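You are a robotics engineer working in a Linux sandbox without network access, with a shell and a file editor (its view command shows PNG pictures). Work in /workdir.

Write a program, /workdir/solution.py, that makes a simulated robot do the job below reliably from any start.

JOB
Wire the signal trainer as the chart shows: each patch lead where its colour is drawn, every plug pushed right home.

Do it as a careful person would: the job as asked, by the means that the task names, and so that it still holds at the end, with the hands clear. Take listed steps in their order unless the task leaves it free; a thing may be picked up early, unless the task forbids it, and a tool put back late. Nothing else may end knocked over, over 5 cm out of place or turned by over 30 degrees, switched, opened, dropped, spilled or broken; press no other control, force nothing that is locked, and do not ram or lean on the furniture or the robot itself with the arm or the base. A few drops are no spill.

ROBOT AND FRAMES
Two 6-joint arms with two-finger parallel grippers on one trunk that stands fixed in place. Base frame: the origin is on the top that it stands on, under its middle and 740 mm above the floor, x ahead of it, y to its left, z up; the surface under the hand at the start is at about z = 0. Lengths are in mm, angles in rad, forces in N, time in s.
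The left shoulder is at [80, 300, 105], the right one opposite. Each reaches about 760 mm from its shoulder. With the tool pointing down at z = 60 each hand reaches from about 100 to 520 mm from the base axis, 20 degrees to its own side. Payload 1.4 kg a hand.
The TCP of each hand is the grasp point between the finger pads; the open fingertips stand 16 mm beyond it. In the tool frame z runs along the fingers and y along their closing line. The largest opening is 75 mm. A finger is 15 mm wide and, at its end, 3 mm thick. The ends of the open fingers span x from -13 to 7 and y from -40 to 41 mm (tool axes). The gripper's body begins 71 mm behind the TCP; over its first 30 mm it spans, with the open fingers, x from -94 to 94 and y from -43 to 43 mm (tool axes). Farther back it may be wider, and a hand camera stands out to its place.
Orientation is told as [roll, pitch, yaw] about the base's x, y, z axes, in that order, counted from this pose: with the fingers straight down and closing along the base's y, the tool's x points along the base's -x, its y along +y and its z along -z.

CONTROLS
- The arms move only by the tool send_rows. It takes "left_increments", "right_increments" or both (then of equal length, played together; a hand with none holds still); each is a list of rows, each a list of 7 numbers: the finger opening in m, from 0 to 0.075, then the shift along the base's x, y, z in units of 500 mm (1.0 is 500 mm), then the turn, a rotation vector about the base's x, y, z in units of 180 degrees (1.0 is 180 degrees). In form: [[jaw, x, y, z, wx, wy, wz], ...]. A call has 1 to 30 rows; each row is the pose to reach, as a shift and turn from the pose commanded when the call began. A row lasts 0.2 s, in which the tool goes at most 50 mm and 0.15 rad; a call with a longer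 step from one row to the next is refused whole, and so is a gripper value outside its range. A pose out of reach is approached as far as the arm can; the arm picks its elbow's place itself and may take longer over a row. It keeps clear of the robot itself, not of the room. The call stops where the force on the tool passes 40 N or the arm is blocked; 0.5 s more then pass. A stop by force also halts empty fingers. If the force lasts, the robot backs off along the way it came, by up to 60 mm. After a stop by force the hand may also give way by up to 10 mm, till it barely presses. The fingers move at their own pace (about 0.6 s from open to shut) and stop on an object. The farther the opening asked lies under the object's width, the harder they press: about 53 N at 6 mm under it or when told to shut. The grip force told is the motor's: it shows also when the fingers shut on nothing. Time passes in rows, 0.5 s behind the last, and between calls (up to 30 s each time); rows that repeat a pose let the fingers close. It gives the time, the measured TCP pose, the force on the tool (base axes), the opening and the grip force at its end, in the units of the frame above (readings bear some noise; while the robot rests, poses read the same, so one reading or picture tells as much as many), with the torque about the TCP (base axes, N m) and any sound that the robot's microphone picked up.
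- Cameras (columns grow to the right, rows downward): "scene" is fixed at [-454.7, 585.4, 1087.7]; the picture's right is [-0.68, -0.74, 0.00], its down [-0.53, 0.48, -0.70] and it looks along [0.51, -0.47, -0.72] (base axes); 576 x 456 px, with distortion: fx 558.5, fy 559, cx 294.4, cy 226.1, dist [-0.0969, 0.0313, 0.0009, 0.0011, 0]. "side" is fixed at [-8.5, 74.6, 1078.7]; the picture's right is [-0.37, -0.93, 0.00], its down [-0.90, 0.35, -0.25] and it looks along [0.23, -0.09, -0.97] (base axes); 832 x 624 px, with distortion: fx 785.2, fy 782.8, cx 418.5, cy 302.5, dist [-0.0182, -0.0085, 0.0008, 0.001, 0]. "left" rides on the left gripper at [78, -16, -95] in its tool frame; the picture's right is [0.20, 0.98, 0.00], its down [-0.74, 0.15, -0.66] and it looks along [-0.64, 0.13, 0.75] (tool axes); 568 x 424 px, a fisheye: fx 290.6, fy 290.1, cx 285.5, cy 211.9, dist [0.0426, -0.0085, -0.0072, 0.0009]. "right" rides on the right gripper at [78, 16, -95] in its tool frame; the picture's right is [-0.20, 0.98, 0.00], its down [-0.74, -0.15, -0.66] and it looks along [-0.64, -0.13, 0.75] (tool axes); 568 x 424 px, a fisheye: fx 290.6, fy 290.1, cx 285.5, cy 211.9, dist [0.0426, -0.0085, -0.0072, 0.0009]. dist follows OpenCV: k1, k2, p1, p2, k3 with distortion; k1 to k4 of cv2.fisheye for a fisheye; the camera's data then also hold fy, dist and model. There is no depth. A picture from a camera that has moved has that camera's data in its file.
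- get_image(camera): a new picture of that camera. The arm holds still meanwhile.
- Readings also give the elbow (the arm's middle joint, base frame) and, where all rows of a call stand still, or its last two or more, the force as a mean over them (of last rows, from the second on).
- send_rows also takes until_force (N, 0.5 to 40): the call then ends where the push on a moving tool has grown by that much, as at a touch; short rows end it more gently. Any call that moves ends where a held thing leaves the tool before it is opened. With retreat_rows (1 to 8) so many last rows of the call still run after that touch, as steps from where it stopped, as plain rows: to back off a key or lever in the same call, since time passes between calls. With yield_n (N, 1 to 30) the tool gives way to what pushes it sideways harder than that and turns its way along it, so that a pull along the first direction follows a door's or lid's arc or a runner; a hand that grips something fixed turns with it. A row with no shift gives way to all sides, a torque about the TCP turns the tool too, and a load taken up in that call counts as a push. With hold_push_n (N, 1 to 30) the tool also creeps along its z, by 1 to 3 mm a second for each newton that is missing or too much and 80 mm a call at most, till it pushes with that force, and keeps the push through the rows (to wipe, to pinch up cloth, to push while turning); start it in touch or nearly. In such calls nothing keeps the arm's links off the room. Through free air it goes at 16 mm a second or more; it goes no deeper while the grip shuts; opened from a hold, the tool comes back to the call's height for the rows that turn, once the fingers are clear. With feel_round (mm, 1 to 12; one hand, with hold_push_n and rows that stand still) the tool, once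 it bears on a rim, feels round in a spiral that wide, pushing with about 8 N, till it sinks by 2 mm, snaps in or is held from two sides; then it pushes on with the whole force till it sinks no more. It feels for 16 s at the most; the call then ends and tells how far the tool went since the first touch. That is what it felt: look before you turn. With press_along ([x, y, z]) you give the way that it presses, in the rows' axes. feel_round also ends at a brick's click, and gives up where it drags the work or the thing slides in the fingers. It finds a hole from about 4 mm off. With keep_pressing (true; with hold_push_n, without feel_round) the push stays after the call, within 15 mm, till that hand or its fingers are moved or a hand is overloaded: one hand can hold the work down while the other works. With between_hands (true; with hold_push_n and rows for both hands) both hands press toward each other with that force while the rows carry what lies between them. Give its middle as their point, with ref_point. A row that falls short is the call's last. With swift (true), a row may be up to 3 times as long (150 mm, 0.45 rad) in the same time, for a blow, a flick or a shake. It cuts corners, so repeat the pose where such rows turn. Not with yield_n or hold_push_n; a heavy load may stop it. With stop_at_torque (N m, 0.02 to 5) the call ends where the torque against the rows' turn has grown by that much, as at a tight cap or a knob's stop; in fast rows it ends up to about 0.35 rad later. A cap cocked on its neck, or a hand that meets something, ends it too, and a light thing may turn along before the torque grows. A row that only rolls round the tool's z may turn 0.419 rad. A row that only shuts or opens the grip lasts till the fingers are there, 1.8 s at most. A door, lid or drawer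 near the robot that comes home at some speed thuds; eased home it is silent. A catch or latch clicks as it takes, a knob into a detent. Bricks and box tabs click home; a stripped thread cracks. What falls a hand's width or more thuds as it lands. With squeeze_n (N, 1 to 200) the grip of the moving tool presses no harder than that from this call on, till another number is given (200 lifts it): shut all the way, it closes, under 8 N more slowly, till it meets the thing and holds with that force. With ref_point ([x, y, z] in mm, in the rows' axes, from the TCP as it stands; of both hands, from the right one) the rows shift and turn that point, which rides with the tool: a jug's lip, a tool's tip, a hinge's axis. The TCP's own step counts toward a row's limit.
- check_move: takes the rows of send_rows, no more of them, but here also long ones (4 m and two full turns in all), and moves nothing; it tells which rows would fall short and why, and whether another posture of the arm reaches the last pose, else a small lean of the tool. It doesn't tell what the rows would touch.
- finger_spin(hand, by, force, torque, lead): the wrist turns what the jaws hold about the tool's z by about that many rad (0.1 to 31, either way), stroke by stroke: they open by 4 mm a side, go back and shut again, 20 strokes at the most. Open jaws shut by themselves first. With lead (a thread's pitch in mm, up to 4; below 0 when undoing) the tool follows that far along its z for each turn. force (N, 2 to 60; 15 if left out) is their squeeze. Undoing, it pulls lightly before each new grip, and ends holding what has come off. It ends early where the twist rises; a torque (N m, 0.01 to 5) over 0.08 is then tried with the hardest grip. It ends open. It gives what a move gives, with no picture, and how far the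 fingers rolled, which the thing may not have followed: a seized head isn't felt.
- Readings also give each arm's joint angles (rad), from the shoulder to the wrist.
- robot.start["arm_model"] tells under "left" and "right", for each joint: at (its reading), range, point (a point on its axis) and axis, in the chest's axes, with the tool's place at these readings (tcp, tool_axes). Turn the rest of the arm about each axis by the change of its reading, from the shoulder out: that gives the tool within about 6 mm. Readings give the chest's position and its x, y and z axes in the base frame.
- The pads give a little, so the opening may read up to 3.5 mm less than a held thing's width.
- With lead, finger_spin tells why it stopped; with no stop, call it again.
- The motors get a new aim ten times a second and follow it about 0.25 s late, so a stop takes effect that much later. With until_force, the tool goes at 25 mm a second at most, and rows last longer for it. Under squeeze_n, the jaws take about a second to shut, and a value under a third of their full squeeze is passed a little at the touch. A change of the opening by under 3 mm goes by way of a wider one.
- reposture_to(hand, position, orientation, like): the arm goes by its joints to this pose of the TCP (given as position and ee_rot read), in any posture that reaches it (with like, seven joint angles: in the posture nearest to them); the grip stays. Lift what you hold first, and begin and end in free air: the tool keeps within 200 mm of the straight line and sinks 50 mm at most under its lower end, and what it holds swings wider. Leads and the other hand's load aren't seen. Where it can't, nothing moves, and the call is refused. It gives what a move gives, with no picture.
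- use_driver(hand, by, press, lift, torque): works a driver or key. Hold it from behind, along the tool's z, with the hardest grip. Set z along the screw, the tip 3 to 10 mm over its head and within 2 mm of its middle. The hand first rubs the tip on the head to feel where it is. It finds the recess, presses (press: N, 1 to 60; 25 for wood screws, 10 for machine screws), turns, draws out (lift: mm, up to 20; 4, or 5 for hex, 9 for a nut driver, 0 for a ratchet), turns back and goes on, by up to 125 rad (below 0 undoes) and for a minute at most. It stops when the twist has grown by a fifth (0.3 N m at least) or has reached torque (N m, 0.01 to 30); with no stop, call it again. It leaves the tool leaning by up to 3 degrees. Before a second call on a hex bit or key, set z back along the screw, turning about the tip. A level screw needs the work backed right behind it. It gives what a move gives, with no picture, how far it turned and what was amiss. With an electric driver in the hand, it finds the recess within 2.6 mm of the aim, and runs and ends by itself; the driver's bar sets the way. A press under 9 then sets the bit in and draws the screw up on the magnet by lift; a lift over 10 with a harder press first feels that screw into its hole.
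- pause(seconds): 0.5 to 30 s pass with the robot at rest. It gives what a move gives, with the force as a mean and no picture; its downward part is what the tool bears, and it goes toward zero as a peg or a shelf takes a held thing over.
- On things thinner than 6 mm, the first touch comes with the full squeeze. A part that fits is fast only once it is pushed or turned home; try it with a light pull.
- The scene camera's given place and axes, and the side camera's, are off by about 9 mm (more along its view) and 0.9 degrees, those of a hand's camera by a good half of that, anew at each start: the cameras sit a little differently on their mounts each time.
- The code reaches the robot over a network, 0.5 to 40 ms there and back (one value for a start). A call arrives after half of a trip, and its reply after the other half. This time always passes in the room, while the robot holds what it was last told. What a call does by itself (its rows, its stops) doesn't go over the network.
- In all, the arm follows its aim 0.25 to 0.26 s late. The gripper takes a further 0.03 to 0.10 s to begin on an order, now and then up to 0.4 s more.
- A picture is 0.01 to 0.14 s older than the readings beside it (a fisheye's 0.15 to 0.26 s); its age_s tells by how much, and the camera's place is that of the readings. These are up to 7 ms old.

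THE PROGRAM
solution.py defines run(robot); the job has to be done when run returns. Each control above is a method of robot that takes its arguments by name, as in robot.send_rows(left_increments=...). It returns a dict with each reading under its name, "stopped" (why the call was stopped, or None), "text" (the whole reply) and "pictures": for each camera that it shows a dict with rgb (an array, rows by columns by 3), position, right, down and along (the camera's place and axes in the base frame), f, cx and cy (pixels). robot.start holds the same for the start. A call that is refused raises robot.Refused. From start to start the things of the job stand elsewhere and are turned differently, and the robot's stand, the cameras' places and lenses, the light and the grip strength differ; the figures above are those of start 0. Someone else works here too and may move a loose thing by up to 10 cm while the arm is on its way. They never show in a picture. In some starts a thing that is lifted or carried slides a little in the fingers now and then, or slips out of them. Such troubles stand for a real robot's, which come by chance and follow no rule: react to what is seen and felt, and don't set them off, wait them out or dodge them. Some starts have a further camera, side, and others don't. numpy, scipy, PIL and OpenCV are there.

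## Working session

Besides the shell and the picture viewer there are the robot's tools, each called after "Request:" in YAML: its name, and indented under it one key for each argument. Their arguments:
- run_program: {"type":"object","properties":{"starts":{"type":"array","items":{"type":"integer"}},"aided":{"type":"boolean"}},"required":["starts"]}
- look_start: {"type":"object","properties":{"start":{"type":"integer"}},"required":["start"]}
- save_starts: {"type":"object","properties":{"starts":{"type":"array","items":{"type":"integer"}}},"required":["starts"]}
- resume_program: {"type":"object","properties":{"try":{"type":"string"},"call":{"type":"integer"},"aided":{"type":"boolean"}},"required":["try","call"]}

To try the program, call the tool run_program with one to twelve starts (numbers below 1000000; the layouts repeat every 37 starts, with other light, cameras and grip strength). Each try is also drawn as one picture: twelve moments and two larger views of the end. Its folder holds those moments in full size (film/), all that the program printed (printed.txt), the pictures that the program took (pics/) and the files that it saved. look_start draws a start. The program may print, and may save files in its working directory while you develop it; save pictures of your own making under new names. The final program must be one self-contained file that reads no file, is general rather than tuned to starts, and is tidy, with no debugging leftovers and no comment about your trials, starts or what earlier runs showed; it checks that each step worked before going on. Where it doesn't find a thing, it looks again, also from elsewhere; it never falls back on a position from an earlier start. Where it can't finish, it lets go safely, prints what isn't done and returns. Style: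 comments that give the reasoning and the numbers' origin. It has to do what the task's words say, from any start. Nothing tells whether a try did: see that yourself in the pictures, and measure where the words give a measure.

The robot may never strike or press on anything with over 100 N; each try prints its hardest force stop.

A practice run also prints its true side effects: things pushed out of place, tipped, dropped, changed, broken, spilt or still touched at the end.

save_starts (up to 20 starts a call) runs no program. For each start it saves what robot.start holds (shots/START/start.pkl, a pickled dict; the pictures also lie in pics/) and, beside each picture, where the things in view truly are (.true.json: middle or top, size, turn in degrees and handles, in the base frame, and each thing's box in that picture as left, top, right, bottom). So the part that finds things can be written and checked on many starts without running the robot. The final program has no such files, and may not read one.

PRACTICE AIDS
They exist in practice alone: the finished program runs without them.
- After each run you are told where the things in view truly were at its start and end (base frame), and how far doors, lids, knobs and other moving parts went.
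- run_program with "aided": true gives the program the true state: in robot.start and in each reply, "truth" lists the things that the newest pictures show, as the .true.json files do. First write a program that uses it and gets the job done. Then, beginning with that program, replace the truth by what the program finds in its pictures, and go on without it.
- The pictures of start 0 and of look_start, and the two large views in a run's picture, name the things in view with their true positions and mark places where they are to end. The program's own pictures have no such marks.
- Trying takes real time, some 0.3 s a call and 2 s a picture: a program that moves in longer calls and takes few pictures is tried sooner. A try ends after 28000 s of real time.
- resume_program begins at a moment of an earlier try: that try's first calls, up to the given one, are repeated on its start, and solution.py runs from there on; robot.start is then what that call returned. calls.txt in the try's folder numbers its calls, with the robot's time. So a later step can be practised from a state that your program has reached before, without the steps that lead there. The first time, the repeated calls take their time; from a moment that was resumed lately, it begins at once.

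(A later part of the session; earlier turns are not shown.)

View /workdir/v/a.png

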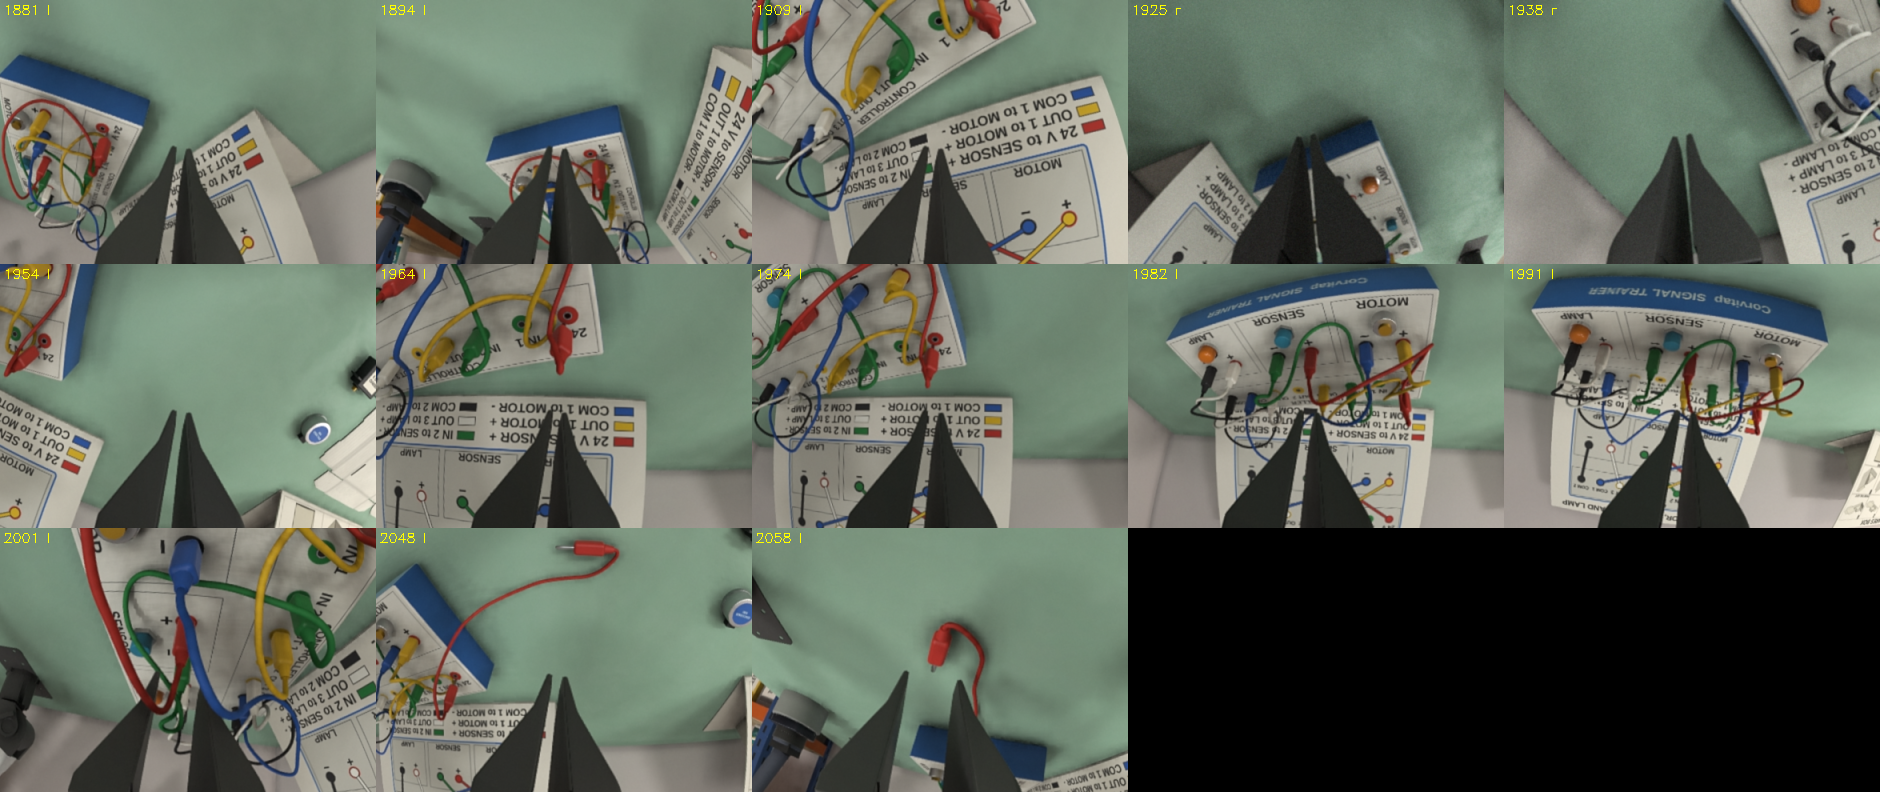

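```bash
cd /workdir && wc -l src/*.py && cat src/h_job.py
```

```text
     9 src/0_head.py
   210 src/a_geom.py
   187 src/b_arm.py
   178 src/c_panel.py
   240 src/d_plug.py
   394 src/e_bench.py
    85 src/f_chart.py
   324 src/g_setup.py
   973 src/h_job.py
  2600 total


# ---------------------------------------------------------------- the job

Sighting = collections.namedtuple('Sighting', 'quality pose sure floor clutter')
Plan = collections.namedtuple('Plan', 'cost arm plug grasp tether socket slant')


# The mouth takes the pin from 1.5 mm off. Across the line of sight the tip is known to 0.8 mm;
# along it, these are the places (mm) that it tries.
ASIDE = 0, 0, 2.2, -2.2, 0, 4.4, -4.4, 1.1, -1.1, 6.6, -6.6


def upright(grip, slack=0.):
    """Whether a plug is held so that its pin shows and the hand can set it upright over the panel."""
    return 6 * DEG - slack < grip[3] < 36 * DEG + slack


def holding(arm):
    """Whether the fingers hold a plug's body: 12 mm across its sides, 16 across its corners."""
    return 9.5 < arm.width < 16.8


class Job(Workplace):

    def __init__(self, robot):
        super().__init__(robot)
        self.seen = {}                  # colour: poses in which its loose plugs were last seen
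        self.hints = {}                 # colour: where to search first
        self.tried = collections.defaultdict(list)      # colour: where a plug was taken in vain
        self.failures = collections.Counter()           # colour: setbacks since its last plug went in
        self.tangled = set()            # colours whose second plug is better laid out anew
        self.blocked = set()            # sockets that are to be freed of a cable
        self.checked = set()            # sockets whose plugs have been seen right home since they were touched
        self.mended = collections.Counter()             # socket: how often its plug was seated anew
        self.crossed = {}               # socket: colour of the cable that was seen lying on it
        self.wrung = {colour: [0.] for colour in HUES}          # colour: the twists that its lead has had
        self.colour = self.taken = None                 # the lead in work, and how its plug was taken

    def bare(self, colour):
        return [socket for socket in self.wiring[colour] if socket not in self.bench.seated]

    def filled(self, colour):
        return [socket for socket in self.wiring[colour] if socket in self.bench.seated]

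    def takers(self, colour):
        """The arms that can fill any socket that a lead still needs."""
        return [arm for arm in self.workers
                if all(self.bench.slant_for(arm, socket) for socket in self.bare(colour))] or self.workers

    # ------------------------------------------------------------ finding a plug

    def in_reach_of_lead(self, colour, points):
        """Whether a loose plug can lie at these points, given where the lead's other end is."""
        filled = self.filled(colour)
        middle, reach = (SOCKETS[filled[0]], Tether.LENGTH) if filled else (MIDDLE, 480)
        return norm(self.bench.local(points) - middle) < reach

    def plugs_in(self, view, colour, earlier=None):
        """The loose plugs of a colour in this view, the plainest first.

        A plug that is not plainly flat is only placed for sure with an earlier view from elsewhere.
        """
        bench, (x, y), starts = self.bench, np.round(view.t[:2]), []
        views = [v for v in (view, earlier) if v]
        for floor in (0., TOP):
            sights = [(v, colour_layers(v, colour, floor)) for v in views]
            for v, layers in sights:
                layers[..., 0] *= v.sight
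            spots = grid(x - 330, x + 330, y - 330, y + 330, 1., floor + 6)
            filled = smooth(sample(sights[0][1], view.project(spots))[..., 0], 3)
            middles = spots[::3, ::3][(filled[::3, ::3] > .6) & (smooth(filled, 15)[::3, ::3] < .7)]
            middles = middles[(bench.floor(middles) == floor) & self.in_reach_of_lead(colour, middles)]
            middles = middles[bench.shown(view.t, middles)]
            if len(middles):
                starts += [(start, floor, sights) for start in plug_candidates(*sights[0], middles)]
        found, clutter = [], Clutter(bench, views)
        for start, floor, sights in starts:
            pose, quality = fit_plug(sights[:1], start, floor, .05)
            sure = quality > .76 and floor == 0
            if not sure:
                pose, quality = max([(pose, quality), fit_plug(sights[:1], pose, floor, .7)], key=lambda fit: fit[1])
            if not sure and earlier and quality > .35:
                # It may hang higher up on the same line of sight.
                ray = view.t - pose[:3]
                both = max((fit_plug(sights, pose + np.r_[lift * ray / ray[2], 0, 0, 0], floor, 1.)
                            for lift in (0, 8, 20)), key=lambda fit: fit[1])
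                if both[1] > max(.5 if floor else .4, .7 * quality):
                    (pose, quality), sure = both, True
            # On the panel, seated plugs, cables and print can pass for a lying plug in any one view.
            if floor == 0 or (bench.shown(view.t, pose[None, :3])[0] and (sure or not earlier)
                              and quality > .52 + (colour == 'white') * (.06 if earlier else .14)):
                found.append(Sighting(quality, pose, sure, floor, clutter))
        found.sort(key=lambda plug: .3 * (plug.floor > 0 and not plug.sure) - plug.quality - .1 * plug.sure)
        found = [plug for i, plug in enumerate(found)
                 if all(norm(plug.pose[:3] - other.pose[:3]) > 11.5 for other in found[:i])]
        DBG.plugs(self, view, colour, found)  #DBG
        # Plugs fit by 0.5 to 0.9; cables, print and shadows stay under 0.45.
        return [plug for plug in found if plug.quality > (.42 if plug.sure else .48)]

    def outlooks(self, spots):
        """Postures all over the bench, as (arm, motor angles, price, how well each spot shows)."""
        bench = self.bench
        targets = bench.world(grid(-250, 71, -300, 301, 80.).reshape(-1, 3))
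        for arm in self.workers:
            lens = arm.mount.at(*arm.camera())
            lens.arm, lens.width = arm, SHUT
            sight = cv2.erode(open_sight(lens), np.ones((41, 41)), borderValue=0)
            for target in targets[[norm(spots - target).min() < 70 for target in targets]]:
                q, cost = bench.viewpoints(arm, target, (210, 260), 135, tilts=(-30, -15, 0, 15))
                for i in np.argsort(cost + 2 * bench.random.random(len(q)))[:3]:
                    if cost[i] < np.inf:
                        p, R = arm.place(q[i])
                        eye = p + R @ lens.t
                        shows = sample(sight, lens.project((spots - p) @ R)) * ramp(norm(spots - eye), 380, 260)
                        shows[shows > 0] *= bench.shown(eye, spots[shows > 0])
                        yield arm, q[i], cost[i], shows

    def search(self, colour):
        """Yields the plugs seen in one view after another, each showing the most that has not been seen yet."""
        bench = self.bench
        spots = bench.world(grid(-400, 260, -420, 421, 16.).reshape(-1, 3))
        spots[:, 2] = bench.floor(spots) + 6
        spots = spots[self.in_reach_of_lead(colour, spots) & (bench.clearance(spots) > 3)]
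        # Likely places are where the plug was last known to be, and near the trainer.
        unseen = ((.15 + ramp(norm(spots - self.hints.get(colour, bench.t)), 200, 0))
                  * (1 + 2 * ramp(box_distance(bench.local(spots), *CASE), 120, 0)))
        outlooks = list(self.outlooks(spots))
        for _ in range(min(12, len(outlooks))):
            arm, q, _, shows = outlooks.pop(np.argmax([
                shows @ unseen / (1 + .15 * cost + .1 * norm(q - arm.q) + .3 * (arm is not self.active))
                for arm, q, cost, shows in outlooks]))
            arm.jaw = SHUT
            with contextlib.suppress(Setback):
                self.travel(arm, q, 135, hold=2)
                view = self.look(arm)
                unseen *= 1 - .85 * shows
                yield self.plugs_in(view, colour)

    def jinx(self, colour, plug):
        """A surcharge for each time that taking a plug from there came to nothing."""
        return sum(3.5 for at in self.tried[colour] if norm(at - plug.pose[:3]) < 28)

    def plan(self, colour, loyalty):
        """The cheapest way to take one of the plugs seen, turn it and bring it over a socket, or None.

        A change of arms is priced at `loyalty`.
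        """
        bench, plugs, plans = self.bench, self.seen[colour], []
        # The nearer free socket comes first, so that the lead's other end is not dragged along.
        socket, other = sorted(self.wiring[colour], key=lambda i: (
            i in bench.seated, norm(bench.world(SOCKETS[i]) - plugs[0].pose[:3])))
        fixed = other in bench.seated
        for arm in self.workers:
            for slant in filter(None, [bench.slant_for(arm, socket)]):
                for plug in [plug for plug in plugs[:2] if plug.floor <= plugs[0].floor]:
                    at = plug.pose[:3]
                    anchor = bench.world(SOCKETS[other]) + 45 * UP if fixed else at - 120 * heading(plug.pose[3])
                    # Of two plugs, the one on the socket's side leaves the other uncovered.
                    covers = max(unit(o.pose[:3] - at) @ unit(bench.world(SOCKETS[socket]) - at) for o in plugs)
                    extra = (1.5 * ramp(covers, 0, .4) + loyalty * (arm is not self.active)
                             + 12 * ramp(plug.quality, .7, .4) + self.jinx(colour, plug))
                    grasps = sorted((grasp for opening in OPENINGS for grasp in bench.grasps(arm, plug, opening)),
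                                    key=lambda grasp: grasp.cost)
                    for way in (1, -1):
                        for grasp in [grasp for grasp in grasps if grasp.grip[3] * way > 0][:1]:
                            if plans and grasp.cost + extra > min(plan.cost for plan in plans):
                                continue
                            tether = Tether(arm, arm.solve(grasp.p, grasp.R), way, anchor, fixed)
                            for pivot, _, p, R, _ in bench.pivots(arm, grasp.grip, slant, at, tether)[:1]:
                                insertion = bench.insertions(arm, socket, [slant], tether.after(arm.solve(p, R)))[0][0]
                                cost = extra + grasp.cost + pivot + insertion
                                plans.append(Plan(cost, arm, plug, grasp, tether, socket, slant))
        DBG.say('plans', *['%s %s %.1f/%.1f' % (p.arm.hand, 'MP'[int(p.grasp.grip[3] > 0)], p.grasp.cost, p.cost) for p in plans])  #DBG
        return min(plans, key=lambda plan: plan.cost, default=None)

    def approach(self, colour):
        """Finds a loose plug and looks at it from close by till its pose is sure.

        Returns the plug and the plan for it, if there is one.
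        """
        views, search = [], filter(None, self.search(colour))
        for attempt in range(9):
            if not self.seen.get(colour):
                self.seen[colour], views = next(search, None), []
            if not self.seen[colour]:
                raise Lost('no loose %s plug was found' % colour)
            plan = self.plan(colour, 3. if views else .4)
            plug = plan.plug if plan else self.seen[colour][0]
            at = plug.pose[:3]
            arm = plan.arm if plan else min(self.workers, key=lambda arm: norm(at - arm.kin.base))
            views = [view for view in views if view.arm is arm and norm(view.t - at) < 260]
            if views and (plug.sure or len(views) > 2) or attempt > 7:
                self.hints[colour] = at
                return plug, plan
            arm.jaw = OPENINGS[0]
            view = self.look_at(arm, at, (150, 170, 200), plug.floor + 45, unlike=views,
                                near=plan and arm.solve(plan.grasp.p, plan.grasp.R))
            self.seen[colour] = self.plugs_in(view, colour, views[-1] if views else None) if view else []
            views += [view] if view else []

    # ------------------------------------------------------------ taking and turning it

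    def hover(self, arm, plug, grasp):
        """Brings the open fingers over a plug and looks once more.

        Returns the grasp, moved with the plug, or None if the plug is not there any more.
        """
        bench, (_, p, R, _, arm.jaw) = self.bench, grasp
        # The way down passes the trainer's edge, so it keeps aside if that is near.
        aside = np.vstack([0 * UP, 7 * heading(np.arange(8) * np.pi / 4)])
        room = bench.room(arm, arm.solve(p + aside[:, None] + np.array([[30], [50]]) * UP, R), arm.jaw, plug.floor)
        best = np.argmax(np.minimum(room.min(1), 9) - norm(aside) / 20)
        self.travel(arm, arm.solve(p + 30 * UP + aside[best], R), hold=2)
        view = self.look(arm)
        layers = colour_layers(view, self.colour, plug.floor)
        if not bench.shown(view.t, plug.pose[None, :3])[0]:
            return grasp

        def outline(x, blur):
            poses = plug.pose + x @ np.eye(6)[[0, 1, 3]]
            return plug_fit(view, layers, poses[:, :3], plug_axes(poses), blur,
                            lambda points: sample(view.sight, view.project(points)))

        def fit(doubt):
            def score(x, blur):
                support, length = outline(x, blur)
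                return support - .2 * length - ((x / doubt) ** 2).sum(1)
            x = optimise(score, np.zeros(3), doubt)
            return np.divide(*np.add(outline(x[None], 1.5), [[0], [10]]))[0], x
        # The hand may have brushed the cable on its way; a plug that has moved far must show plainly.
        quality, x = fit(np.array([3, 3, .15]))
        if quality < .7 * plug.quality:
            quality, x = max((quality, x), fit(np.array([8, 8, .25])), key=lambda found: found[0])
        DBG.say('over it', x * [1, 1, 1 / DEG], 'q %.2f of %.2f' % (quality, plug.quality))  #DBG
        DBG.box(view, plug.pose + x @ np.eye(6)[[0, 1, 3]], 'over')  #DBG
        shift = norm(x[:2])
        if quality < np.interp(shift, [6, 9], [.5, .75]) * plug.quality or shift > 16 or abs(x[2]) > 25 * DEG:
            return None
        at, swing = plug.pose[:3], turn(2, x[2])
        moved = grasp._replace(p=at + vec(x[0], x[1], 0) + swing @ (p - at), R=swing @ R)
        q = arm.solve(moved.p, moved.R)
        return moved if arm.kin.margin(q) > .02 and bench.room(arm, q, arm.jaw, plug.floor) > -2 else grasp

    def lower(self, arm, plug, grasp):
        """Lowers the open fingers about a plug, till their tips are on the floor if it lies there."""
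        _, p, R, _, opening = grasp
        touch = p + (tip_drop(R, opening) - tip_drop(R, 12)) * UP
        arm.follow(np.vstack([arm.straight(touch + 17 * UP, R), arm.solve(touch + 7 * UP, R)]), step=7)
        DBG.say('down', arm.pose[0] - touch, arm.force)  #DBG
        for beyond in np.array([8, 8, 14]) * (p[2] - tip_drop(R, 12) < plug.floor + 4):
< truncated lines 263-717 >
...turn (len(rises[i]) > (touched(i).max() < .75)
                    and sorted(rises[i])[(len(rises[i]) - 1) // 3] > PROUD + .5 * (sockets[i] == 'white'))
        while any(map(doubtful, sockets)):
            socket = min(filter(doubtful, sockets), key=lambda i: len(rises[i]) + aimed[i])
            aimed[socket] += 1
            target = bench.world(SOCKETS[socket])
            arm = min(self.workers, key=lambda arm: norm(target - arm.kin.base) + 150 * (arm is not self.active))
            arm.jaw = SHUT
            view = self.look_at(arm, target, (220, 250), 155, unlike=views, tilts=(-35, -25, -15))
            views += [view] if view else []
            placed = view and self.place_view(view)
            if placed:
                layers = all_layers(placed)
                for i, rise in self.rises(placed, layers, sockets).items():
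                    rises[i].append(rise)
                for i, colour in sockets.items():
                    cables[i] = cables[i] + foot_cables(placed, layers, i, colour)
                    if sample(placed.sight, placed.project(SOCKETS[i] + np.outer([0, 26], UP))).all():
                        shown[i].append(standing(placed, layers[colour], i))
        DBG.say('== EXAMINED', len(views), {i: (int(max(shown[i], default=-.1) * 10), np.array(rises[i]).tolist(), BRIGHT[touched(i).argmax()][0] + '%d' % (100 * touched(i).max())) for i in sockets})  #DBG
        for i, colour in sockets.items():
            # The black cable does not show against a collar; only the white lead comes after it.
            self.crossed[i] = (BRIGHT[touched(i).argmax()] if touched(i).max() > .75
                               else 'black' if colour == 'white' else None)
            if max(shown[i], default=0) > .7:
                bench.seated[i] = colour
            elif len(shown[i]) > 2 and max(shown[i]) < .45:
                bench.seated.pop(i, None)
        return [i for i in sockets if i in bench.seated and proud(i)]

    def holds(self, socket, angle=0.):
        """Ways to grip a seated plug by its sides and turn it by an angle, as (price, arm, camera side, slant)."""
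        bench, swing = self.bench, np.linspace(0, angle, 1 + int(abs(angle) / .25))
        for arm, quarter, slant in itertools.product(self.workers, range(4), np.arange(12, 31, 3) * DEG):
            side = bench.yaw + bench.twists.get(socket, 0.) + quarter * np.pi / 2
            ways = bench.insertions(arm, socket, [slant], sides=side + swing, opening=24)
            if len(ways) == len(swing):
                yield ways[-1][0] + 2 * (arm is not self.active), arm, side, slant

    def grip_seated(self, socket, arm, side, slant):
        """Grips a seated plug; returns the socket's mouth and the grip."""
        body, grip = (COLLAR_HEIGHT + HALF_BODY[0]) * UP, PAD + GRIP_BACK * vec(np.sin(slant), 0, np.cos(slant))
        R, arm.jaw = tool_axes(side, -slant), 24.
        self.travel(arm, arm.solve(self.bench.world(SOCKETS[socket]) + body + 40 * UP - R @ grip, R), hold=2)
        mouth, up = self.sight_socket(self.look(arm), socket)
        R = exp_rot(np.cross(UP, up)) @ R
        p = mouth + body - R @ grip
        for _ in range(3):
            arm.glide(p, R, step=7)
            DBG.say('about it', arm.pose[0] - p, arm.force)  #DBG
            if norm(arm.pose[0] - p) < 3.5 or arm.force[2] > 9:
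                break
        if norm(arm.pose[0] - p) > 7:
            raise Setback('the fingers did not get about the plug')
        arm.grip(0., squeeze_n=200)
        DBG.say('gripped it', arm.width)  #DBG
        if not holding(arm):
            raise Setback('the fingers missed the plug')
        p, R = arm.pose
        return mouth, np.r_[(mouth + body - p) @ R * [1, 0, 1], slant]

    def unplug(self, socket):
        """Pulls a seated plug just out; returns arm, camera side, mouth and axes."""
        ways = sorted(self.holds(socket), key=lambda way: way[0])
        if not ways:
            raise Setback('the plug in socket %s cannot be gripped' % LABELS[socket])
        _, arm, side, slant = ways[0]
        mouth, arm.held = self.grip_seated(socket, arm, side, slant)
        mouth, R = self.felt(arm, mouth)
        if not self.withdraw(arm, mouth):
            arm.held = None
            raise Setback('the plug does not come out')
        del self.bench.seated[socket]
        return arm, side, mouth, R

    def wring(self, crossed):
        """Turns a plug of the lead whose cable lies on a socket, best the nearer one.

        A twisted lead lies down on the panel in a loop that springs back whenever it is swept
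        aside; with another twist, the loop lies elsewhere.
        """
        colour = self.crossed[crossed]
        twists = self.wrung[colour]
        ways = [(price + norm(SOCKETS[socket] - SOCKETS[crossed]) / 12 + abs(twists[-1] + angle)
                 + 8 * ramp(abs(twists[-1] + angle - np.array(twists)), 120 * DEG, 0).sum(), socket, angle, *way)
                for socket in self.filled(colour) for angle in np.array([-120, -90, -60, 60, 90, 120]) * DEG
                for price, *way in self.holds(socket, angle)]
        if not ways:
            raise Setback('no plug of the %s lead can be turned' % colour)
        _, socket, angle, arm, side, slant = min(ways, key=lambda way: way[0])
        DBG.say('== WRING', colour, socket, arm.hand, angle / DEG, 'side', wrap(side - self.bench.yaw) / DEG, slant / DEG)  #DBG
        self.tell('turning the %s plug in %s, whose cable lies on %s' % (colour, LABELS[socket], LABELS[crossed]))
        mouth, grip = self.grip_seated(socket, arm, side, slant)
        p, R = arm.pose
        # Aimed 2 mm low, the hand keeps the plug down; if the plug is fast, the soft wrist tells.
        for swing in turn(2, np.linspace(0, angle, 9)[1:]):
            arm.glide(mouth + swing @ (p - mouth) - 2 * UP, swing @ R, step=8, touching=True)
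            DBG.say('swing', arm.pose[0] - mouth - swing @ (p - mouth), (abs(arm.aim - arm.q) * 1e3).round(), arm.force, arm.width)  #DBG
            if arm.stopped or abs(arm.aim - arm.q)[5] > .1:
                break
        twists.append(twists[-1] + wrap(bearing(arm.pose[1][:, 1]) - bearing(R[:, 1])))
        self.bench.twists[socket] = bearing(arm.pose[1][:, 1]) - self.bench.yaw
        self.checked.discard(socket)
        arm.held, arm.sounds = grip, ''
        self.press(arm, mouth, [14])
        arm.play([arm.q], touching=True)
        # Just over the plug's body the open hand turns back, or the cable would stay wound about a finger.
        arm.grip(24., squeeze_n=200)
        swings = turn(2, np.linspace(twists[-1] - twists[-2], 0, 9))
        arm.follow(arm.solve(mouth + swings @ (p - mouth) + 25 * UP, swings @ R), step=12)
        self.let_go(arm)

    def unblock(self, socket):
        """Looks which cable lies on a bare socket, and moves it."""
        self.examine({socket: self.colour})
        if self.crossed[socket]:
            self.wring(socket)

    def reseat(self, socket):
        """Frees the cable that is pinched under a plug."""
        DBG.say('== RESEAT', socket)  #DBG
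        self.tell('the plug in %s stands proud; seating it anew' % LABELS[socket])
        arm, side, mouth, R = self.unplug(socket)
        self.stir(arm, mouth, R, 26)
        arm.glide(mouth + 7 * UP - R @ held_tip(arm.held), R, hold=2)
        self.seat(arm, socket, side, (mouth, R))

    def open_spot(self, arm):
        """A place for the free end of the lead in work, clear in all recent views."""
        clutters = [Clutter(self.bench, [view]) for view in self.recent]
        return self.bench.open_spot(arm, (self.filled(self.colour) + self.bare(self.colour))[0],
                                    lambda points: np.max([clutter(points) for clutter in clutters], 0),
                                    self.takers(self.colour))

    def rehang(self, colour):
        """Pulls out a lead's only seated plug, lifts the whole lead, lays its free end down in the
        open and seats the plug again."""
        DBG.say('== REHANG', colour)  #DBG
        bench = self.bench
        self.tangled.discard(colour)
        self.examine({socket: colour for socket in self.wiring[colour]})
        if len(self.filled(colour)) != 1:
            return
        socket, spot = self.filled(colour)[0], self.open_spot(self.active or self.workers[-1])
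        self.tell('laying the %s lead out anew' % colour)
        arm, _, mouth, _ = self.unplug(socket)
        self.seen[colour], self.hints[colour], self.tried[colour] = [], spot, []
        # With its plugs the lead hangs down 390 mm; it has to clear the arches of the others.
        self.travel(arm, bench.over(arm, mouth, (500, 470, 440), arm.q), 140)
        DBG.outside(self)  #DBG
        for place, heights in ((spot, (500, 470, 440)), (spot, (330, 300)), ((spot + mouth) / 2, (230, 200))):
            if self.advance(arm, [bench.over(arm, place, heights, arm.q)]):
                raise Setback('the lead is caught')
            DBG.say('hang', bench.local(place), bench.local(arm.pose[0]), arm.q * 100)  #DBG
            DBG.outside(self)  #DBG
        self.insert(arm, socket)

    def recover(self):
        """After a setback: lays the lead down and lets go. Where it was taken is best, as the way back
        unwinds its cable. A plug that has slipped may still hang from the fingers by its cable."""
        arm = self.active
        if arm is None:
            return
        arm.play([arm.q], touching=True, hold=0)
        for taken in (self.taken, None) if arm.held is not None else ():
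            with contextlib.suppress(Setback):
                p, R = ((taken.p, taken.R) if taken
                        else arm.place(self.bench.over(arm, self.open_spot(arm), (45, 60), arm.q)))
                self.travel(arm, arm.solve(p + UP * max(8, 8 - (p + R @ held_tip(arm.held))[2]), R))
                break
        if arm.held is not None:
            self.hints[self.colour] = arm.pose[0] * [1, 1, 0]
        self.let_go(arm)

    # ------------------------------------------------------------ the whole job

    def attempt(self, colour, step, subject):
        """Runs one step of the work on a lead. After a setback, the hands are left free for the next."""
        DBG.check(self, colour)  #DBG
        self.colour, self.bench.restless = colour, 1.5 * min(self.failures[colour], 2)
        try:
            if self.shaken:
                self.locate_trainer()
            if self.unplugged:
                self.unplugged = False
                self.examine(dict(self.bench.seated))
            result = step(subject)
            if self.unplugged:
                raise Setback('a seated plug has come out')
            return result
        # A refused call, an empty choice or a degenerate fit is a setback like any other.
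        except (Setback, self.robot.Refused, LookupError, ValueError) as setback:
            DBG.setback(self, setback)  #DBG
            self.tell('%s lead: %s' % (colour, setback))
            self.failures[colour] += 1
            if isinstance(setback, Lost) or self.failures[colour] % 4 == 3:
                self.tangled.add(colour)
            self.shaken = True
            self.checked.clear()
            self.recover()

    def in_time(self):
        """The job takes about 20 minutes; after 70 it is given up."""
        return self.clock() < 4200

    def wire(self, views):
        for colour in self.wiring:
            for view in views:
                self.seen[colour] = [plug for plug in self.plugs_in(view, colour) if plug.floor == 0]
                if self.seen[colour]:
                    break
        self.connect_all()

    def connect_all(self):
        """Works until an examination finds every plug home; a stubborn lead is put off till the next round."""
        # Leads go first whose sockets lie where the others' slack will fall: in the middle of the
        # back row if one arm works from straight ahead, of the front row if two work from the sides.
        # The black and the white one are the hardest to see on the panel and go last.
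        heap = vec(-15 if len(self.workers) == 1 else -67, 0, TOP)
        order = sorted(self.wiring, key=lambda colour: (
            GREYS.index(colour) if colour in GREYS else -1, norm(SOCKETS[list(self.wiring[colour])] - heap).sum()))
        sockets = {socket: colour for colour in order for socket in self.wiring[colour]}
        for patience in range(5, 100, 4):
            for colour in order:
                while self.bare(colour) and self.failures[colour] < patience and self.in_time():
                    tangled = colour in self.tangled and self.filled(colour)
                    self.attempt(colour, self.rehang if tangled else self.connect, colour)
                    while self.blocked:
                        self.attempt(colour, self.unblock, self.blocked.pop())
            if len(self.bench.seated) == len(sockets):
                self.tell('examining the plugs')
                unchecked = {socket: colour for socket, colour in sockets.items() if socket not in self.checked}
                proud = self.attempt(order[0], self.examine, unchecked)
                if proud is not None:
                    self.checked |= self.bench.seated.keys() - proud
                    if all(socket in self.checked or socket in proud and self.mended[socket] > 6 for socket in sockets):
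                        return
                for socket in proud or ():
                    if self.mended[socket] and self.crossed[socket] and self.in_time():
                        self.attempt(sockets[socket], self.wring, socket)
                    if socket in self.bench.seated and self.in_time():
                        self.mended[socket] += 1
                        self.attempt(sockets[socket], self.reseat, socket)
            if not self.in_time():
                return

    def finish(self):
        """Takes the hands clear and tells what is left undone."""
        DBG.say('== DONE', len(self.bench.seated), 't', DBG.robot.t)  #DBG
        with contextlib.suppress(Setback):
            if self.active:
                self.park(self.active)
        undone = ['the %s plug is not in %s' % (colour, LABELS[i]) for colour in self.wiring for i in self.bare(colour)]
        undone += ['the plug in %s was not seen right home' % LABELS[i]
                   for i in self.bench.seated.keys() - self.checked]
        undone += ['the %s hand is not clear' % arm.hand for arm in self.arms if arm is self.active]
        undone += ['no lead is plugged in'] * (not self.wiring)
        self.tell('not done: ' + '; '.join(undone) if undone else 'all leads are plugged in as the chart shows')


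def run(robot):
    robot = DBG.begin(robot)  #DBG
    job = Job(robot)
    try:
        job.wire(job.prepare())
    except (Setback, robot.Refused) as setback:
        job.tell('stopped: %s' % setback)
    job.finish()
```

```bash
cd /workdir && cat src/g_setup.py
```

```text
# ---------------------------------------------------------------- getting to know the place

class Setback(Exception):
    """A step did not work; the job goes on with a new look."""


class Lost(Setback):
    """A loose plug cannot be seen, or not be reached."""


class Workplace:
    """The arms, what they know of the bench, and their ways through free air."""
    LEG = 80.                           # mm between checks for a cable that has caught the hand

    def __init__(self, robot):
        self.robot = robot
        self.arms = [Arm(robot, hand) for hand in ('left', 'right')]
        self.bench = Bench(self.arms)
        self.workers = []               # arms that reach the trainer
        self.active = None
        self.wiring = {}                # colour: its two sockets
        self.edges = []                 # the table's, in the trainer's frame
        self.recent = collections.deque(maxlen=10)      # the latest views
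        self.shaken = False             # whether the trainer may have been moved
        self.unplugged = False          # whether a seated plug may have been pulled out by mistake

    def clock(self):
        return max(arm.reply['time'] for arm in self.arms)

    def tell(self, news):
        print('%5.0f s  %s' % (self.clock(), news))

    def look(self, arm):
        view = arm.look()
        view.sight = open_sight(view)
        self.recent.append(view)
        DBG.look(self, view)  #DBG
        return view

    def lifted(self, arm, q, height):
        """Motor angles from q straight up to `height`."""
        p, R = arm.place(q)
        return np.vstack([q, arm.reach(vec(p[0], p[1], np.arange(height, p[2] + 2, -20)[::-1]), R)])

    def way(self, arm, goal, lowest):
        """Motor angles up, across and down to `goal`, on the lowest way that is clear.

        The joints swing the hand out toward the chart and the wrist swings it toward the cameras'
        pole, so the way across may have to be bowed: toward the arm's base or away from the pole.
        """
        heights, ways = (0, 110, 140, 170, 210), []
        line = np.linspace(arm.pose[0], arm.place(goal)[0], 12)
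        if norm(line[-1] - line[0]) > 50 and self.bench.floor(line).any():
            # The empty hand goes over the cables' arches; a held lead would drag its other end along.
            heights = (165, 210, 135) if self.bench.seated and arm.jaw else (135, 170, 210)
        for height, bow in sorted(itertools.product(heights, (0, -40, 45, -80, 90, -140)),
                                  key=lambda way: heights.index(way[0]) + abs(way[1]) / 50):
            up, down = (self.lifted(arm, q, max(height, lowest)) for q in (arm.q, goal))
            across = np.linspace(up[-1], down[-1], 25)[1:-1]
            if bow:
                (p, R), swell = arm.place(across), np.sin(np.arange(1, 24) * np.pi / 24) ** .6
                across = arm.reach(p + bow * swell[:, None] * heading(bearing(p - arm.kin.base * (bow < 0))), R)
            path = np.vstack([up[-1], across, down[::-1]])      # straight up is always the way out
            room = self.bench.room(arm, path, max(arm.jaw, 12), 0., arm.held)
            spare = (room - np.minimum(12, np.linspace(room[0], room[-1], len(room)) - 3)).min()
            if arm.tether:
                spare = min(spare, arm.tether.along(np.vstack([up, path]))[2].min() / 3 - 3)
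            ways.append((spare, np.vstack([up[1:], across[2::3] if bow else across[:0], down[::-1]])))
            if spare >= 0:
                DBG.say('travel', arm.hand, 'way', height, bow, 'to', self.bench.local(arm.place(goal)[0]))  #DBG
                return ways[-1][1]
        spare, path = max(ways, key=lambda way: way[0])
        DBG.say('travel', arm.hand, 'spare', round(spare), 'to', self.bench.local(arm.place(goal)[0]))  #DBG
        if spare < -10:
            raise Setback('no clear way for the %s arm' % arm.hand)
        return path

    def advance(self, arm, path, hold=1):
        """Follows a path leg by leg; returns the number of legs left undone.

        A cable that catches the hand bends the soft wrist long before the force stops the arm,
        and before the trainer slides. The hand then goes back along that leg.
        """
        path = np.vstack([arm.q, path])
        steps = norm(np.diff(arm.kin.forward(path)[0], axis=0)) + 40 * norm(np.diff(path[:, 3:], axis=0))
        length = np.r_[0, np.cumsum(steps + 1e-6)]
        legs = int(length[-1] / self.LEG) + 1 if self.bench.seated or not arm.jaw else 1
        for left in range(legs, 0, -1):
            begin, end = length[-1] * (1 - np.array([left, left - 1]) / legs)
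            marks = np.r_[begin, length[(length > begin + 3) & (length < end - 3)], end]
            leg = np.array([np.interp(marks, length, q) for q in path.T]).T
            stopped = arm.follow(leg[1:], hold=hold * (left == 1), touching=left > 1)
            if stopped and 'held thing' in stopped and arm.width > 9.5:     # the plug only settled in the grip
                stopped = arm.follow(leg[-1:], hold=hold)
            if stopped or arm.pops or arm.held_back(.06 if left > 1 else .12):
                self.tell('the %s hand is caught%s' % (arm.hand, ' and has pulled a plug out' * bool(arm.pops)))
                DBG.snag(self, arm, left, legs)  #DBG
                arm.follow(leg[max(norm(leg - arm.q).argmin() - 1, 0)::-1])
                self.shaken, self.unplugged, arm.pops = True, self.unplugged or bool(arm.pops), 0
                return left
        return 0

    def unhook(self, arm, attempt):
        """Tries to shed a cable that has caught the empty hand.

        Nearer to the panel the cable is slack. There the hand rises upright, or dips its camera
        and backs away, or spins one way or the other.
        """
        p, R = arm.pose
        spot, side, arm.jaw = (p + self.bench.world(MIDDLE)) * [.5, .5, 0], bearing(R[:, 0]), 40.
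        back, height, tilt = np.array([[(0, 150, 0), (0, 260, 0)], [(0, 170, -55), (90, 170, -55)],
                                       [(0, 190, 0)] * 2, [(0, 190, 0)] * 2][attempt]).T
        path = arm.reach(spot - back[:, None] * heading(side) + height[:, None] * UP, tool_axes(side, tilt * DEG))
        path[:, 5] = arm.q[5] + wrap(path[:, 5] - arm.q[5]) + np.array([0, (0, 0, 2.6, -2.6)[attempt]])
        path = arm.kin.limited(path)
        DBG.say('== UNHOOK', attempt)  #DBG
        with contextlib.suppress(Setback):
            caught = self.advance(arm, self.way(arm, path[0], 0))
            if not caught and self.bench.room(arm, np.linspace(*path, 9), 40).min() > 0:
                self.advance(arm, path[1:])

    def travel(self, arm, goal, lowest=0., hold=1):
        """Takes an arm to the motor angles `goal`, with the other one out of its way."""
        if self.active not in (None, arm):
            self.park(self.active)
        self.active, jaw = arm, arm.jaw
        for attempt in range(5):
            left = self.advance(arm, self.way(arm, goal, lowest), hold)
            if not left:
                return
            if left == 1 or not jaw or attempt == 4:    # something is in the way, or a held lead is caught
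                raise Setback('the %s arm was held up on its way' % arm.hand)
            self.unhook(arm, attempt)
            arm.jaw = jaw

    def park(self, arm):
        """Folds an arm back over its own side of the table."""
        self.active = arm
        for yaw, lean in ((.15, -.45), (.6, -.3), (.15, -.2)):
            with contextlib.suppress(Setback):
                self.travel(arm, np.array([yaw * np.sign(arm.kin.base[1]), lean, 1.85, 1.15, np.pi / 2, 0]), 170)
                self.active = None
                return
        raise Setback('the %s arm does not come clear' % arm.hand)

    def look_at(self, arm, target, distances=(190, 230), lowest=120., unlike=(), near=None, **options):
        """A picture of the target from a direction unlike that of the given views, in a posture
        near the given one; None if it is out of reach."""
        q, cost = self.bench.viewpoints(arm, target, distances, lowest, **options)
        p, R = arm.place(q)
        cost += .15 * norm(q - arm.q) if near is None else .6 * norm(q - near)
        for view in unlike:
            cost += 3 * ramp(norm(unit(p + R @ arm.mount.t - target) - unit(view.t - target)), .55, 0)
        for i in np.argsort(cost)[:3]:
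            with contextlib.suppress(Setback):
                if cost[i] < np.inf:
                    self.travel(arm, q[i], lowest, hold=2)
                    return self.look(arm)
        return None

    # ------------------------------------------------------------ trainer and arms

    def place_trainer(self, x, y, yaw):
        """The table's edges were seen from the trainer, so they get better with its place."""
        bench = self.bench
        bench.t, bench.yaw = vec(x, y, 0), yaw
        bench.edges = [(bench.R @ normal, offset + bench.t @ bench.R @ normal) for normal, offset in self.edges]

    def find_trainer(self, pictures):
        """Roughly, from the pictures of the fixed cameras."""
        views = [View(picture) for picture in pictures]
        fits = [search_panel(view, (120, 640, -760, 560), 2., np.arange(-40, 41, 1.5) * DEG) for view in views]
        if max(fits)[0] < 4.5:          # of 14 sockets; clutter reaches about 3
            raise Setback('the trainer was not found')
        self.edges = find_edges([view.within(vec(x, y, 0), turn(2, yaw))
                                 for view, (score, x, y, yaw) in zip(views, fits) if score > 4.5])
        self.place_trainer(*max(fits)[1:])

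    def locate_trainer(self):
        """Looks whether the trainer still stands where it did; two views must agree that it does not."""
        bench, views = self.bench, []
        arm = self.active if self.active in self.workers else self.workers[-1]
        places, arm.jaw = [np.r_[bench.world(MIDDLE)[:2], bench.yaw]], SHUT
        for _ in range(4):
            view = self.look_at(arm, bench.world(MIDDLE), (230, 270), 165, unlike=views)
            views += [view] if view else []
            placed = view and self.print.register(self.print.search(view.within(bench.t, bench.R)))
            if placed:
                R = view.R @ placed.R.T
                place = np.r_[(view.t + R @ (MIDDLE - placed.t))[:2], bearing(R[:, 0])]
                # The calibration is good to about 2 mm and 0.5 degrees.
                agree = [i for i, other in enumerate(places) if norm((place - other) / [4, 4, 1.3 * DEG]) < 1]
                DBG.say('trainer', (place - places[0]) / [1, 1, DEG], agree)  #DBG
                if agree and agree[0]:
                    x, y, bench.yaw = (place + places[agree[0]]) / 2
                    bench.t = (vec(x, y, 0) - bench.R @ MIDDLE) * [1, 1, 0]
                    self.tell('the trainer stands %.0f mm from where it was' % norm((x, y) - places[0][:2]))
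                if agree:
                    break
                places.append(place)
        self.shaken = False

    def calibrate(self, sightings):
        """Fits the arms' errors and the trainer's place to the sockets seen in many views."""
        bench, n = self.bench, len(SPREAD)
        arms = [arm for arm in self.arms if any(view.arm is arm for view, _ in sightings)]
        data = []
        for arm in arms:
            views, found = zip(*[s for s in sightings if s[0].arm is arm])
            data.append((np.array([v.q for v in views]), np.array([v.lag for v in views]),
                         np.repeat(np.arange(len(views)), [len(f) for f in found]),
                         SOCKETS[[i for f in found for i in f]], np.array([uv for f in found for uv in f.values()])))

        def misfits(x):
            for k, (arm, (q, lag, index, sockets, pixels)) in enumerate(zip(arms, data)):
                errors = USUAL + SPREAD * x[3 + n * k:][:n]
                (p, R), (t, M) = arm.place(q, lag, errors), arm.camera(errors)
                points = sockets @ turn(2, x[2]).T + vec(x[0], x[1], 0)
                yield arm.mount.lens(apply(inv(R @ M)[index], points - (p + R @ t)[index])) - pixels
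        x = np.concatenate([bench.t[:2], [bench.yaw]] + [(arm.errors - USUAL) / SPREAD for arm in arms])
        # The sockets of one view share its error, so each counts as if it were 2 px uncertain.
        x = least_squares(lambda x: np.r_[np.vstack(list(misfits(x))).ravel() / 2, x[3:]], x,
                          x_scale=np.r_[10, 10, .03, np.ones(len(x) - 3)]).x
        self.place_trainer(*x[:3])
        for k, arm in enumerate(arms):
            arm.errors = USUAL + SPREAD * x[3 + n * k:][:n]
        return np.concatenate([np.sqrt(np.bincount(d[2], norm(e) ** 2) / np.bincount(d[2]))
                               for d, e in zip(data, misfits(x))])

    def refreshed(self, view):
        """A view placed anew by the latest calibration."""
        placed = view.arm.view(view.picture, view.q, view.lag)
        placed.sight, placed.width = view.sight, view.width
        return placed

    def tour(self):
        """Looks at the panel from postures as unlike as possible; returns the views."""
        bench, sightings, views = self.bench, [], []
        self.workers = [arm for arm in self.arms if norm(bench.world(CASE.mean(0)) - arm.kin.base) < 560]
        for arm in sorted(self.workers, key=lambda arm: norm(bench.t - arm.kin.base)):
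            visited, good, arm.jaw = [], 0, SHUT
            while good < 10 and len(visited) < 18:
                # The first view keeps well away, as the trainer's place may be 40 mm off until then.
                options = [bench.viewpoints(arm, bench.world(vec(x, y, TOP)), (170, 210, 250), 120 if good > 2 else 165)
                           for x in (-70, -20) for y in (-60, 0, 60)]
                q, cost = (np.concatenate(part) for part in zip(*options))
                if visited:
                    cost -= 5 * norm((q[:, None] - visited) * [1.5, 1, 1, 1, 1.3, .6]).min(1) * min(1, .3 + .25 * good)
                if cost.min() == np.inf:
                    break
                visited.append(q[cost.argmin()])
                try:
                    self.travel(arm, visited[-1], 140, hold=2)
                except Setback:
                    continue
                views.append(self.look(arm))
                found = find_collars(views[-1].within(bench.t, bench.R), 40 if good > 2 else 110)
                DBG.say('tour', arm.hand, len(found))  #DBG
                if len(found) >= 6:
                    good += 1
                    sightings.append((views[-1], found))
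                    errors = self.calibrate(sightings)
            if good < 6:
                self.workers.remove(arm)
        if not self.workers:
            raise Setback('the hand cameras did not get to see the panel')
        if np.median(errors) > 2 or errors.max() > 6:   # px; a sound fit leaves under 1
            raise Setback('the trainer did not stay in its place')
        DBG.say('calibrated', errors, bench.t, bench.yaw / DEG, [a.errors * np.r_[[1e3] * 18, 1, 1, 1, [1e3] * 5] for a in self.workers])  #DBG
        placed = [resect(self.refreshed(view).within(bench.t, bench.R), SOCKETS[list(found)],
                         np.array(list(found.values())), .7, 4., .015) for view, found in sightings]
        for arm in self.workers:
            arm.white = panel_white([view for view in placed if view.arm is arm])
        self.print = Print(placed)
        return [self.refreshed(view) for view in views]

    def study_chart(self):
        """Looks at the chart from several sides, until two views place it and it is plain to read."""
        bench, views, sights = self.bench, [], []
        for attempt in range(10):
            target = bench.world(vec(190, (0, 60, -60)[attempt % 3], CHART_MIDDLE - 15))
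            keep = self.active in self.workers and attempt < 5
            arm = self.active if keep else self.workers[attempt % len(self.workers)]
            view = self.look_at(arm, target, (260, 300, 340), 150, unlike=views, tilts=(-75, -60, -45))
            if view:
                views.append(view)
                pose, contrast = find_chart(bench, view)
                DBG.say('chart', contrast)  #DBG
                if contrast > .38:      # a true fit gives 0.4 to 0.6
                    sights.append((pose, view))
            wiring = read_chart(sights) if len(sights) > (attempt < 5) else None
            if wiring:
                self.wiring, bench.chart = wiring, chart_foot(sights)
                self.tell('the chart shows ' + '; '.join('%s: %s to %s' % (colour, LABELS[a], LABELS[b])
                                                         for colour, (a, b) in wiring.items()))
                DBG.say('chart', bench.local(bench.chart[0]), (bench.chart[1] - bench.yaw) / DEG, self.wiring)  #DBG
                return
        raise Setback('the chart could not be read')

    def prepare(self):
        """Finds the trainer, calibrates the arms on it and reads the chart; returns the views of the panel.

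        If that fails, the arms are folded back, as they may hide the trainer, and all is done anew.
        """
        pictures = {k: v for k, v in self.robot.start['pictures'].items() if k in ('scene', 'side')}
        self.bench.t = vec(900, 0, 0)   # out of the way until it is found
        for attempt in range(3):
            try:
                self.find_trainer(pictures.values())
                views = self.tour()
                self.study_chart()
                return views
            except Setback as setback:
                DBG.say('SETBACK', setback)  #DBG
                self.tell(setback)
                if attempt == 2:
                    raise
            for arm in self.arms:
                arm.errors = USUAL.copy()
                with contextlib.suppress(Setback):
                    self.park(arm)
            pictures = {k: self.robot.get_image(camera=k)['pictures'][k] for k in pictures}
```

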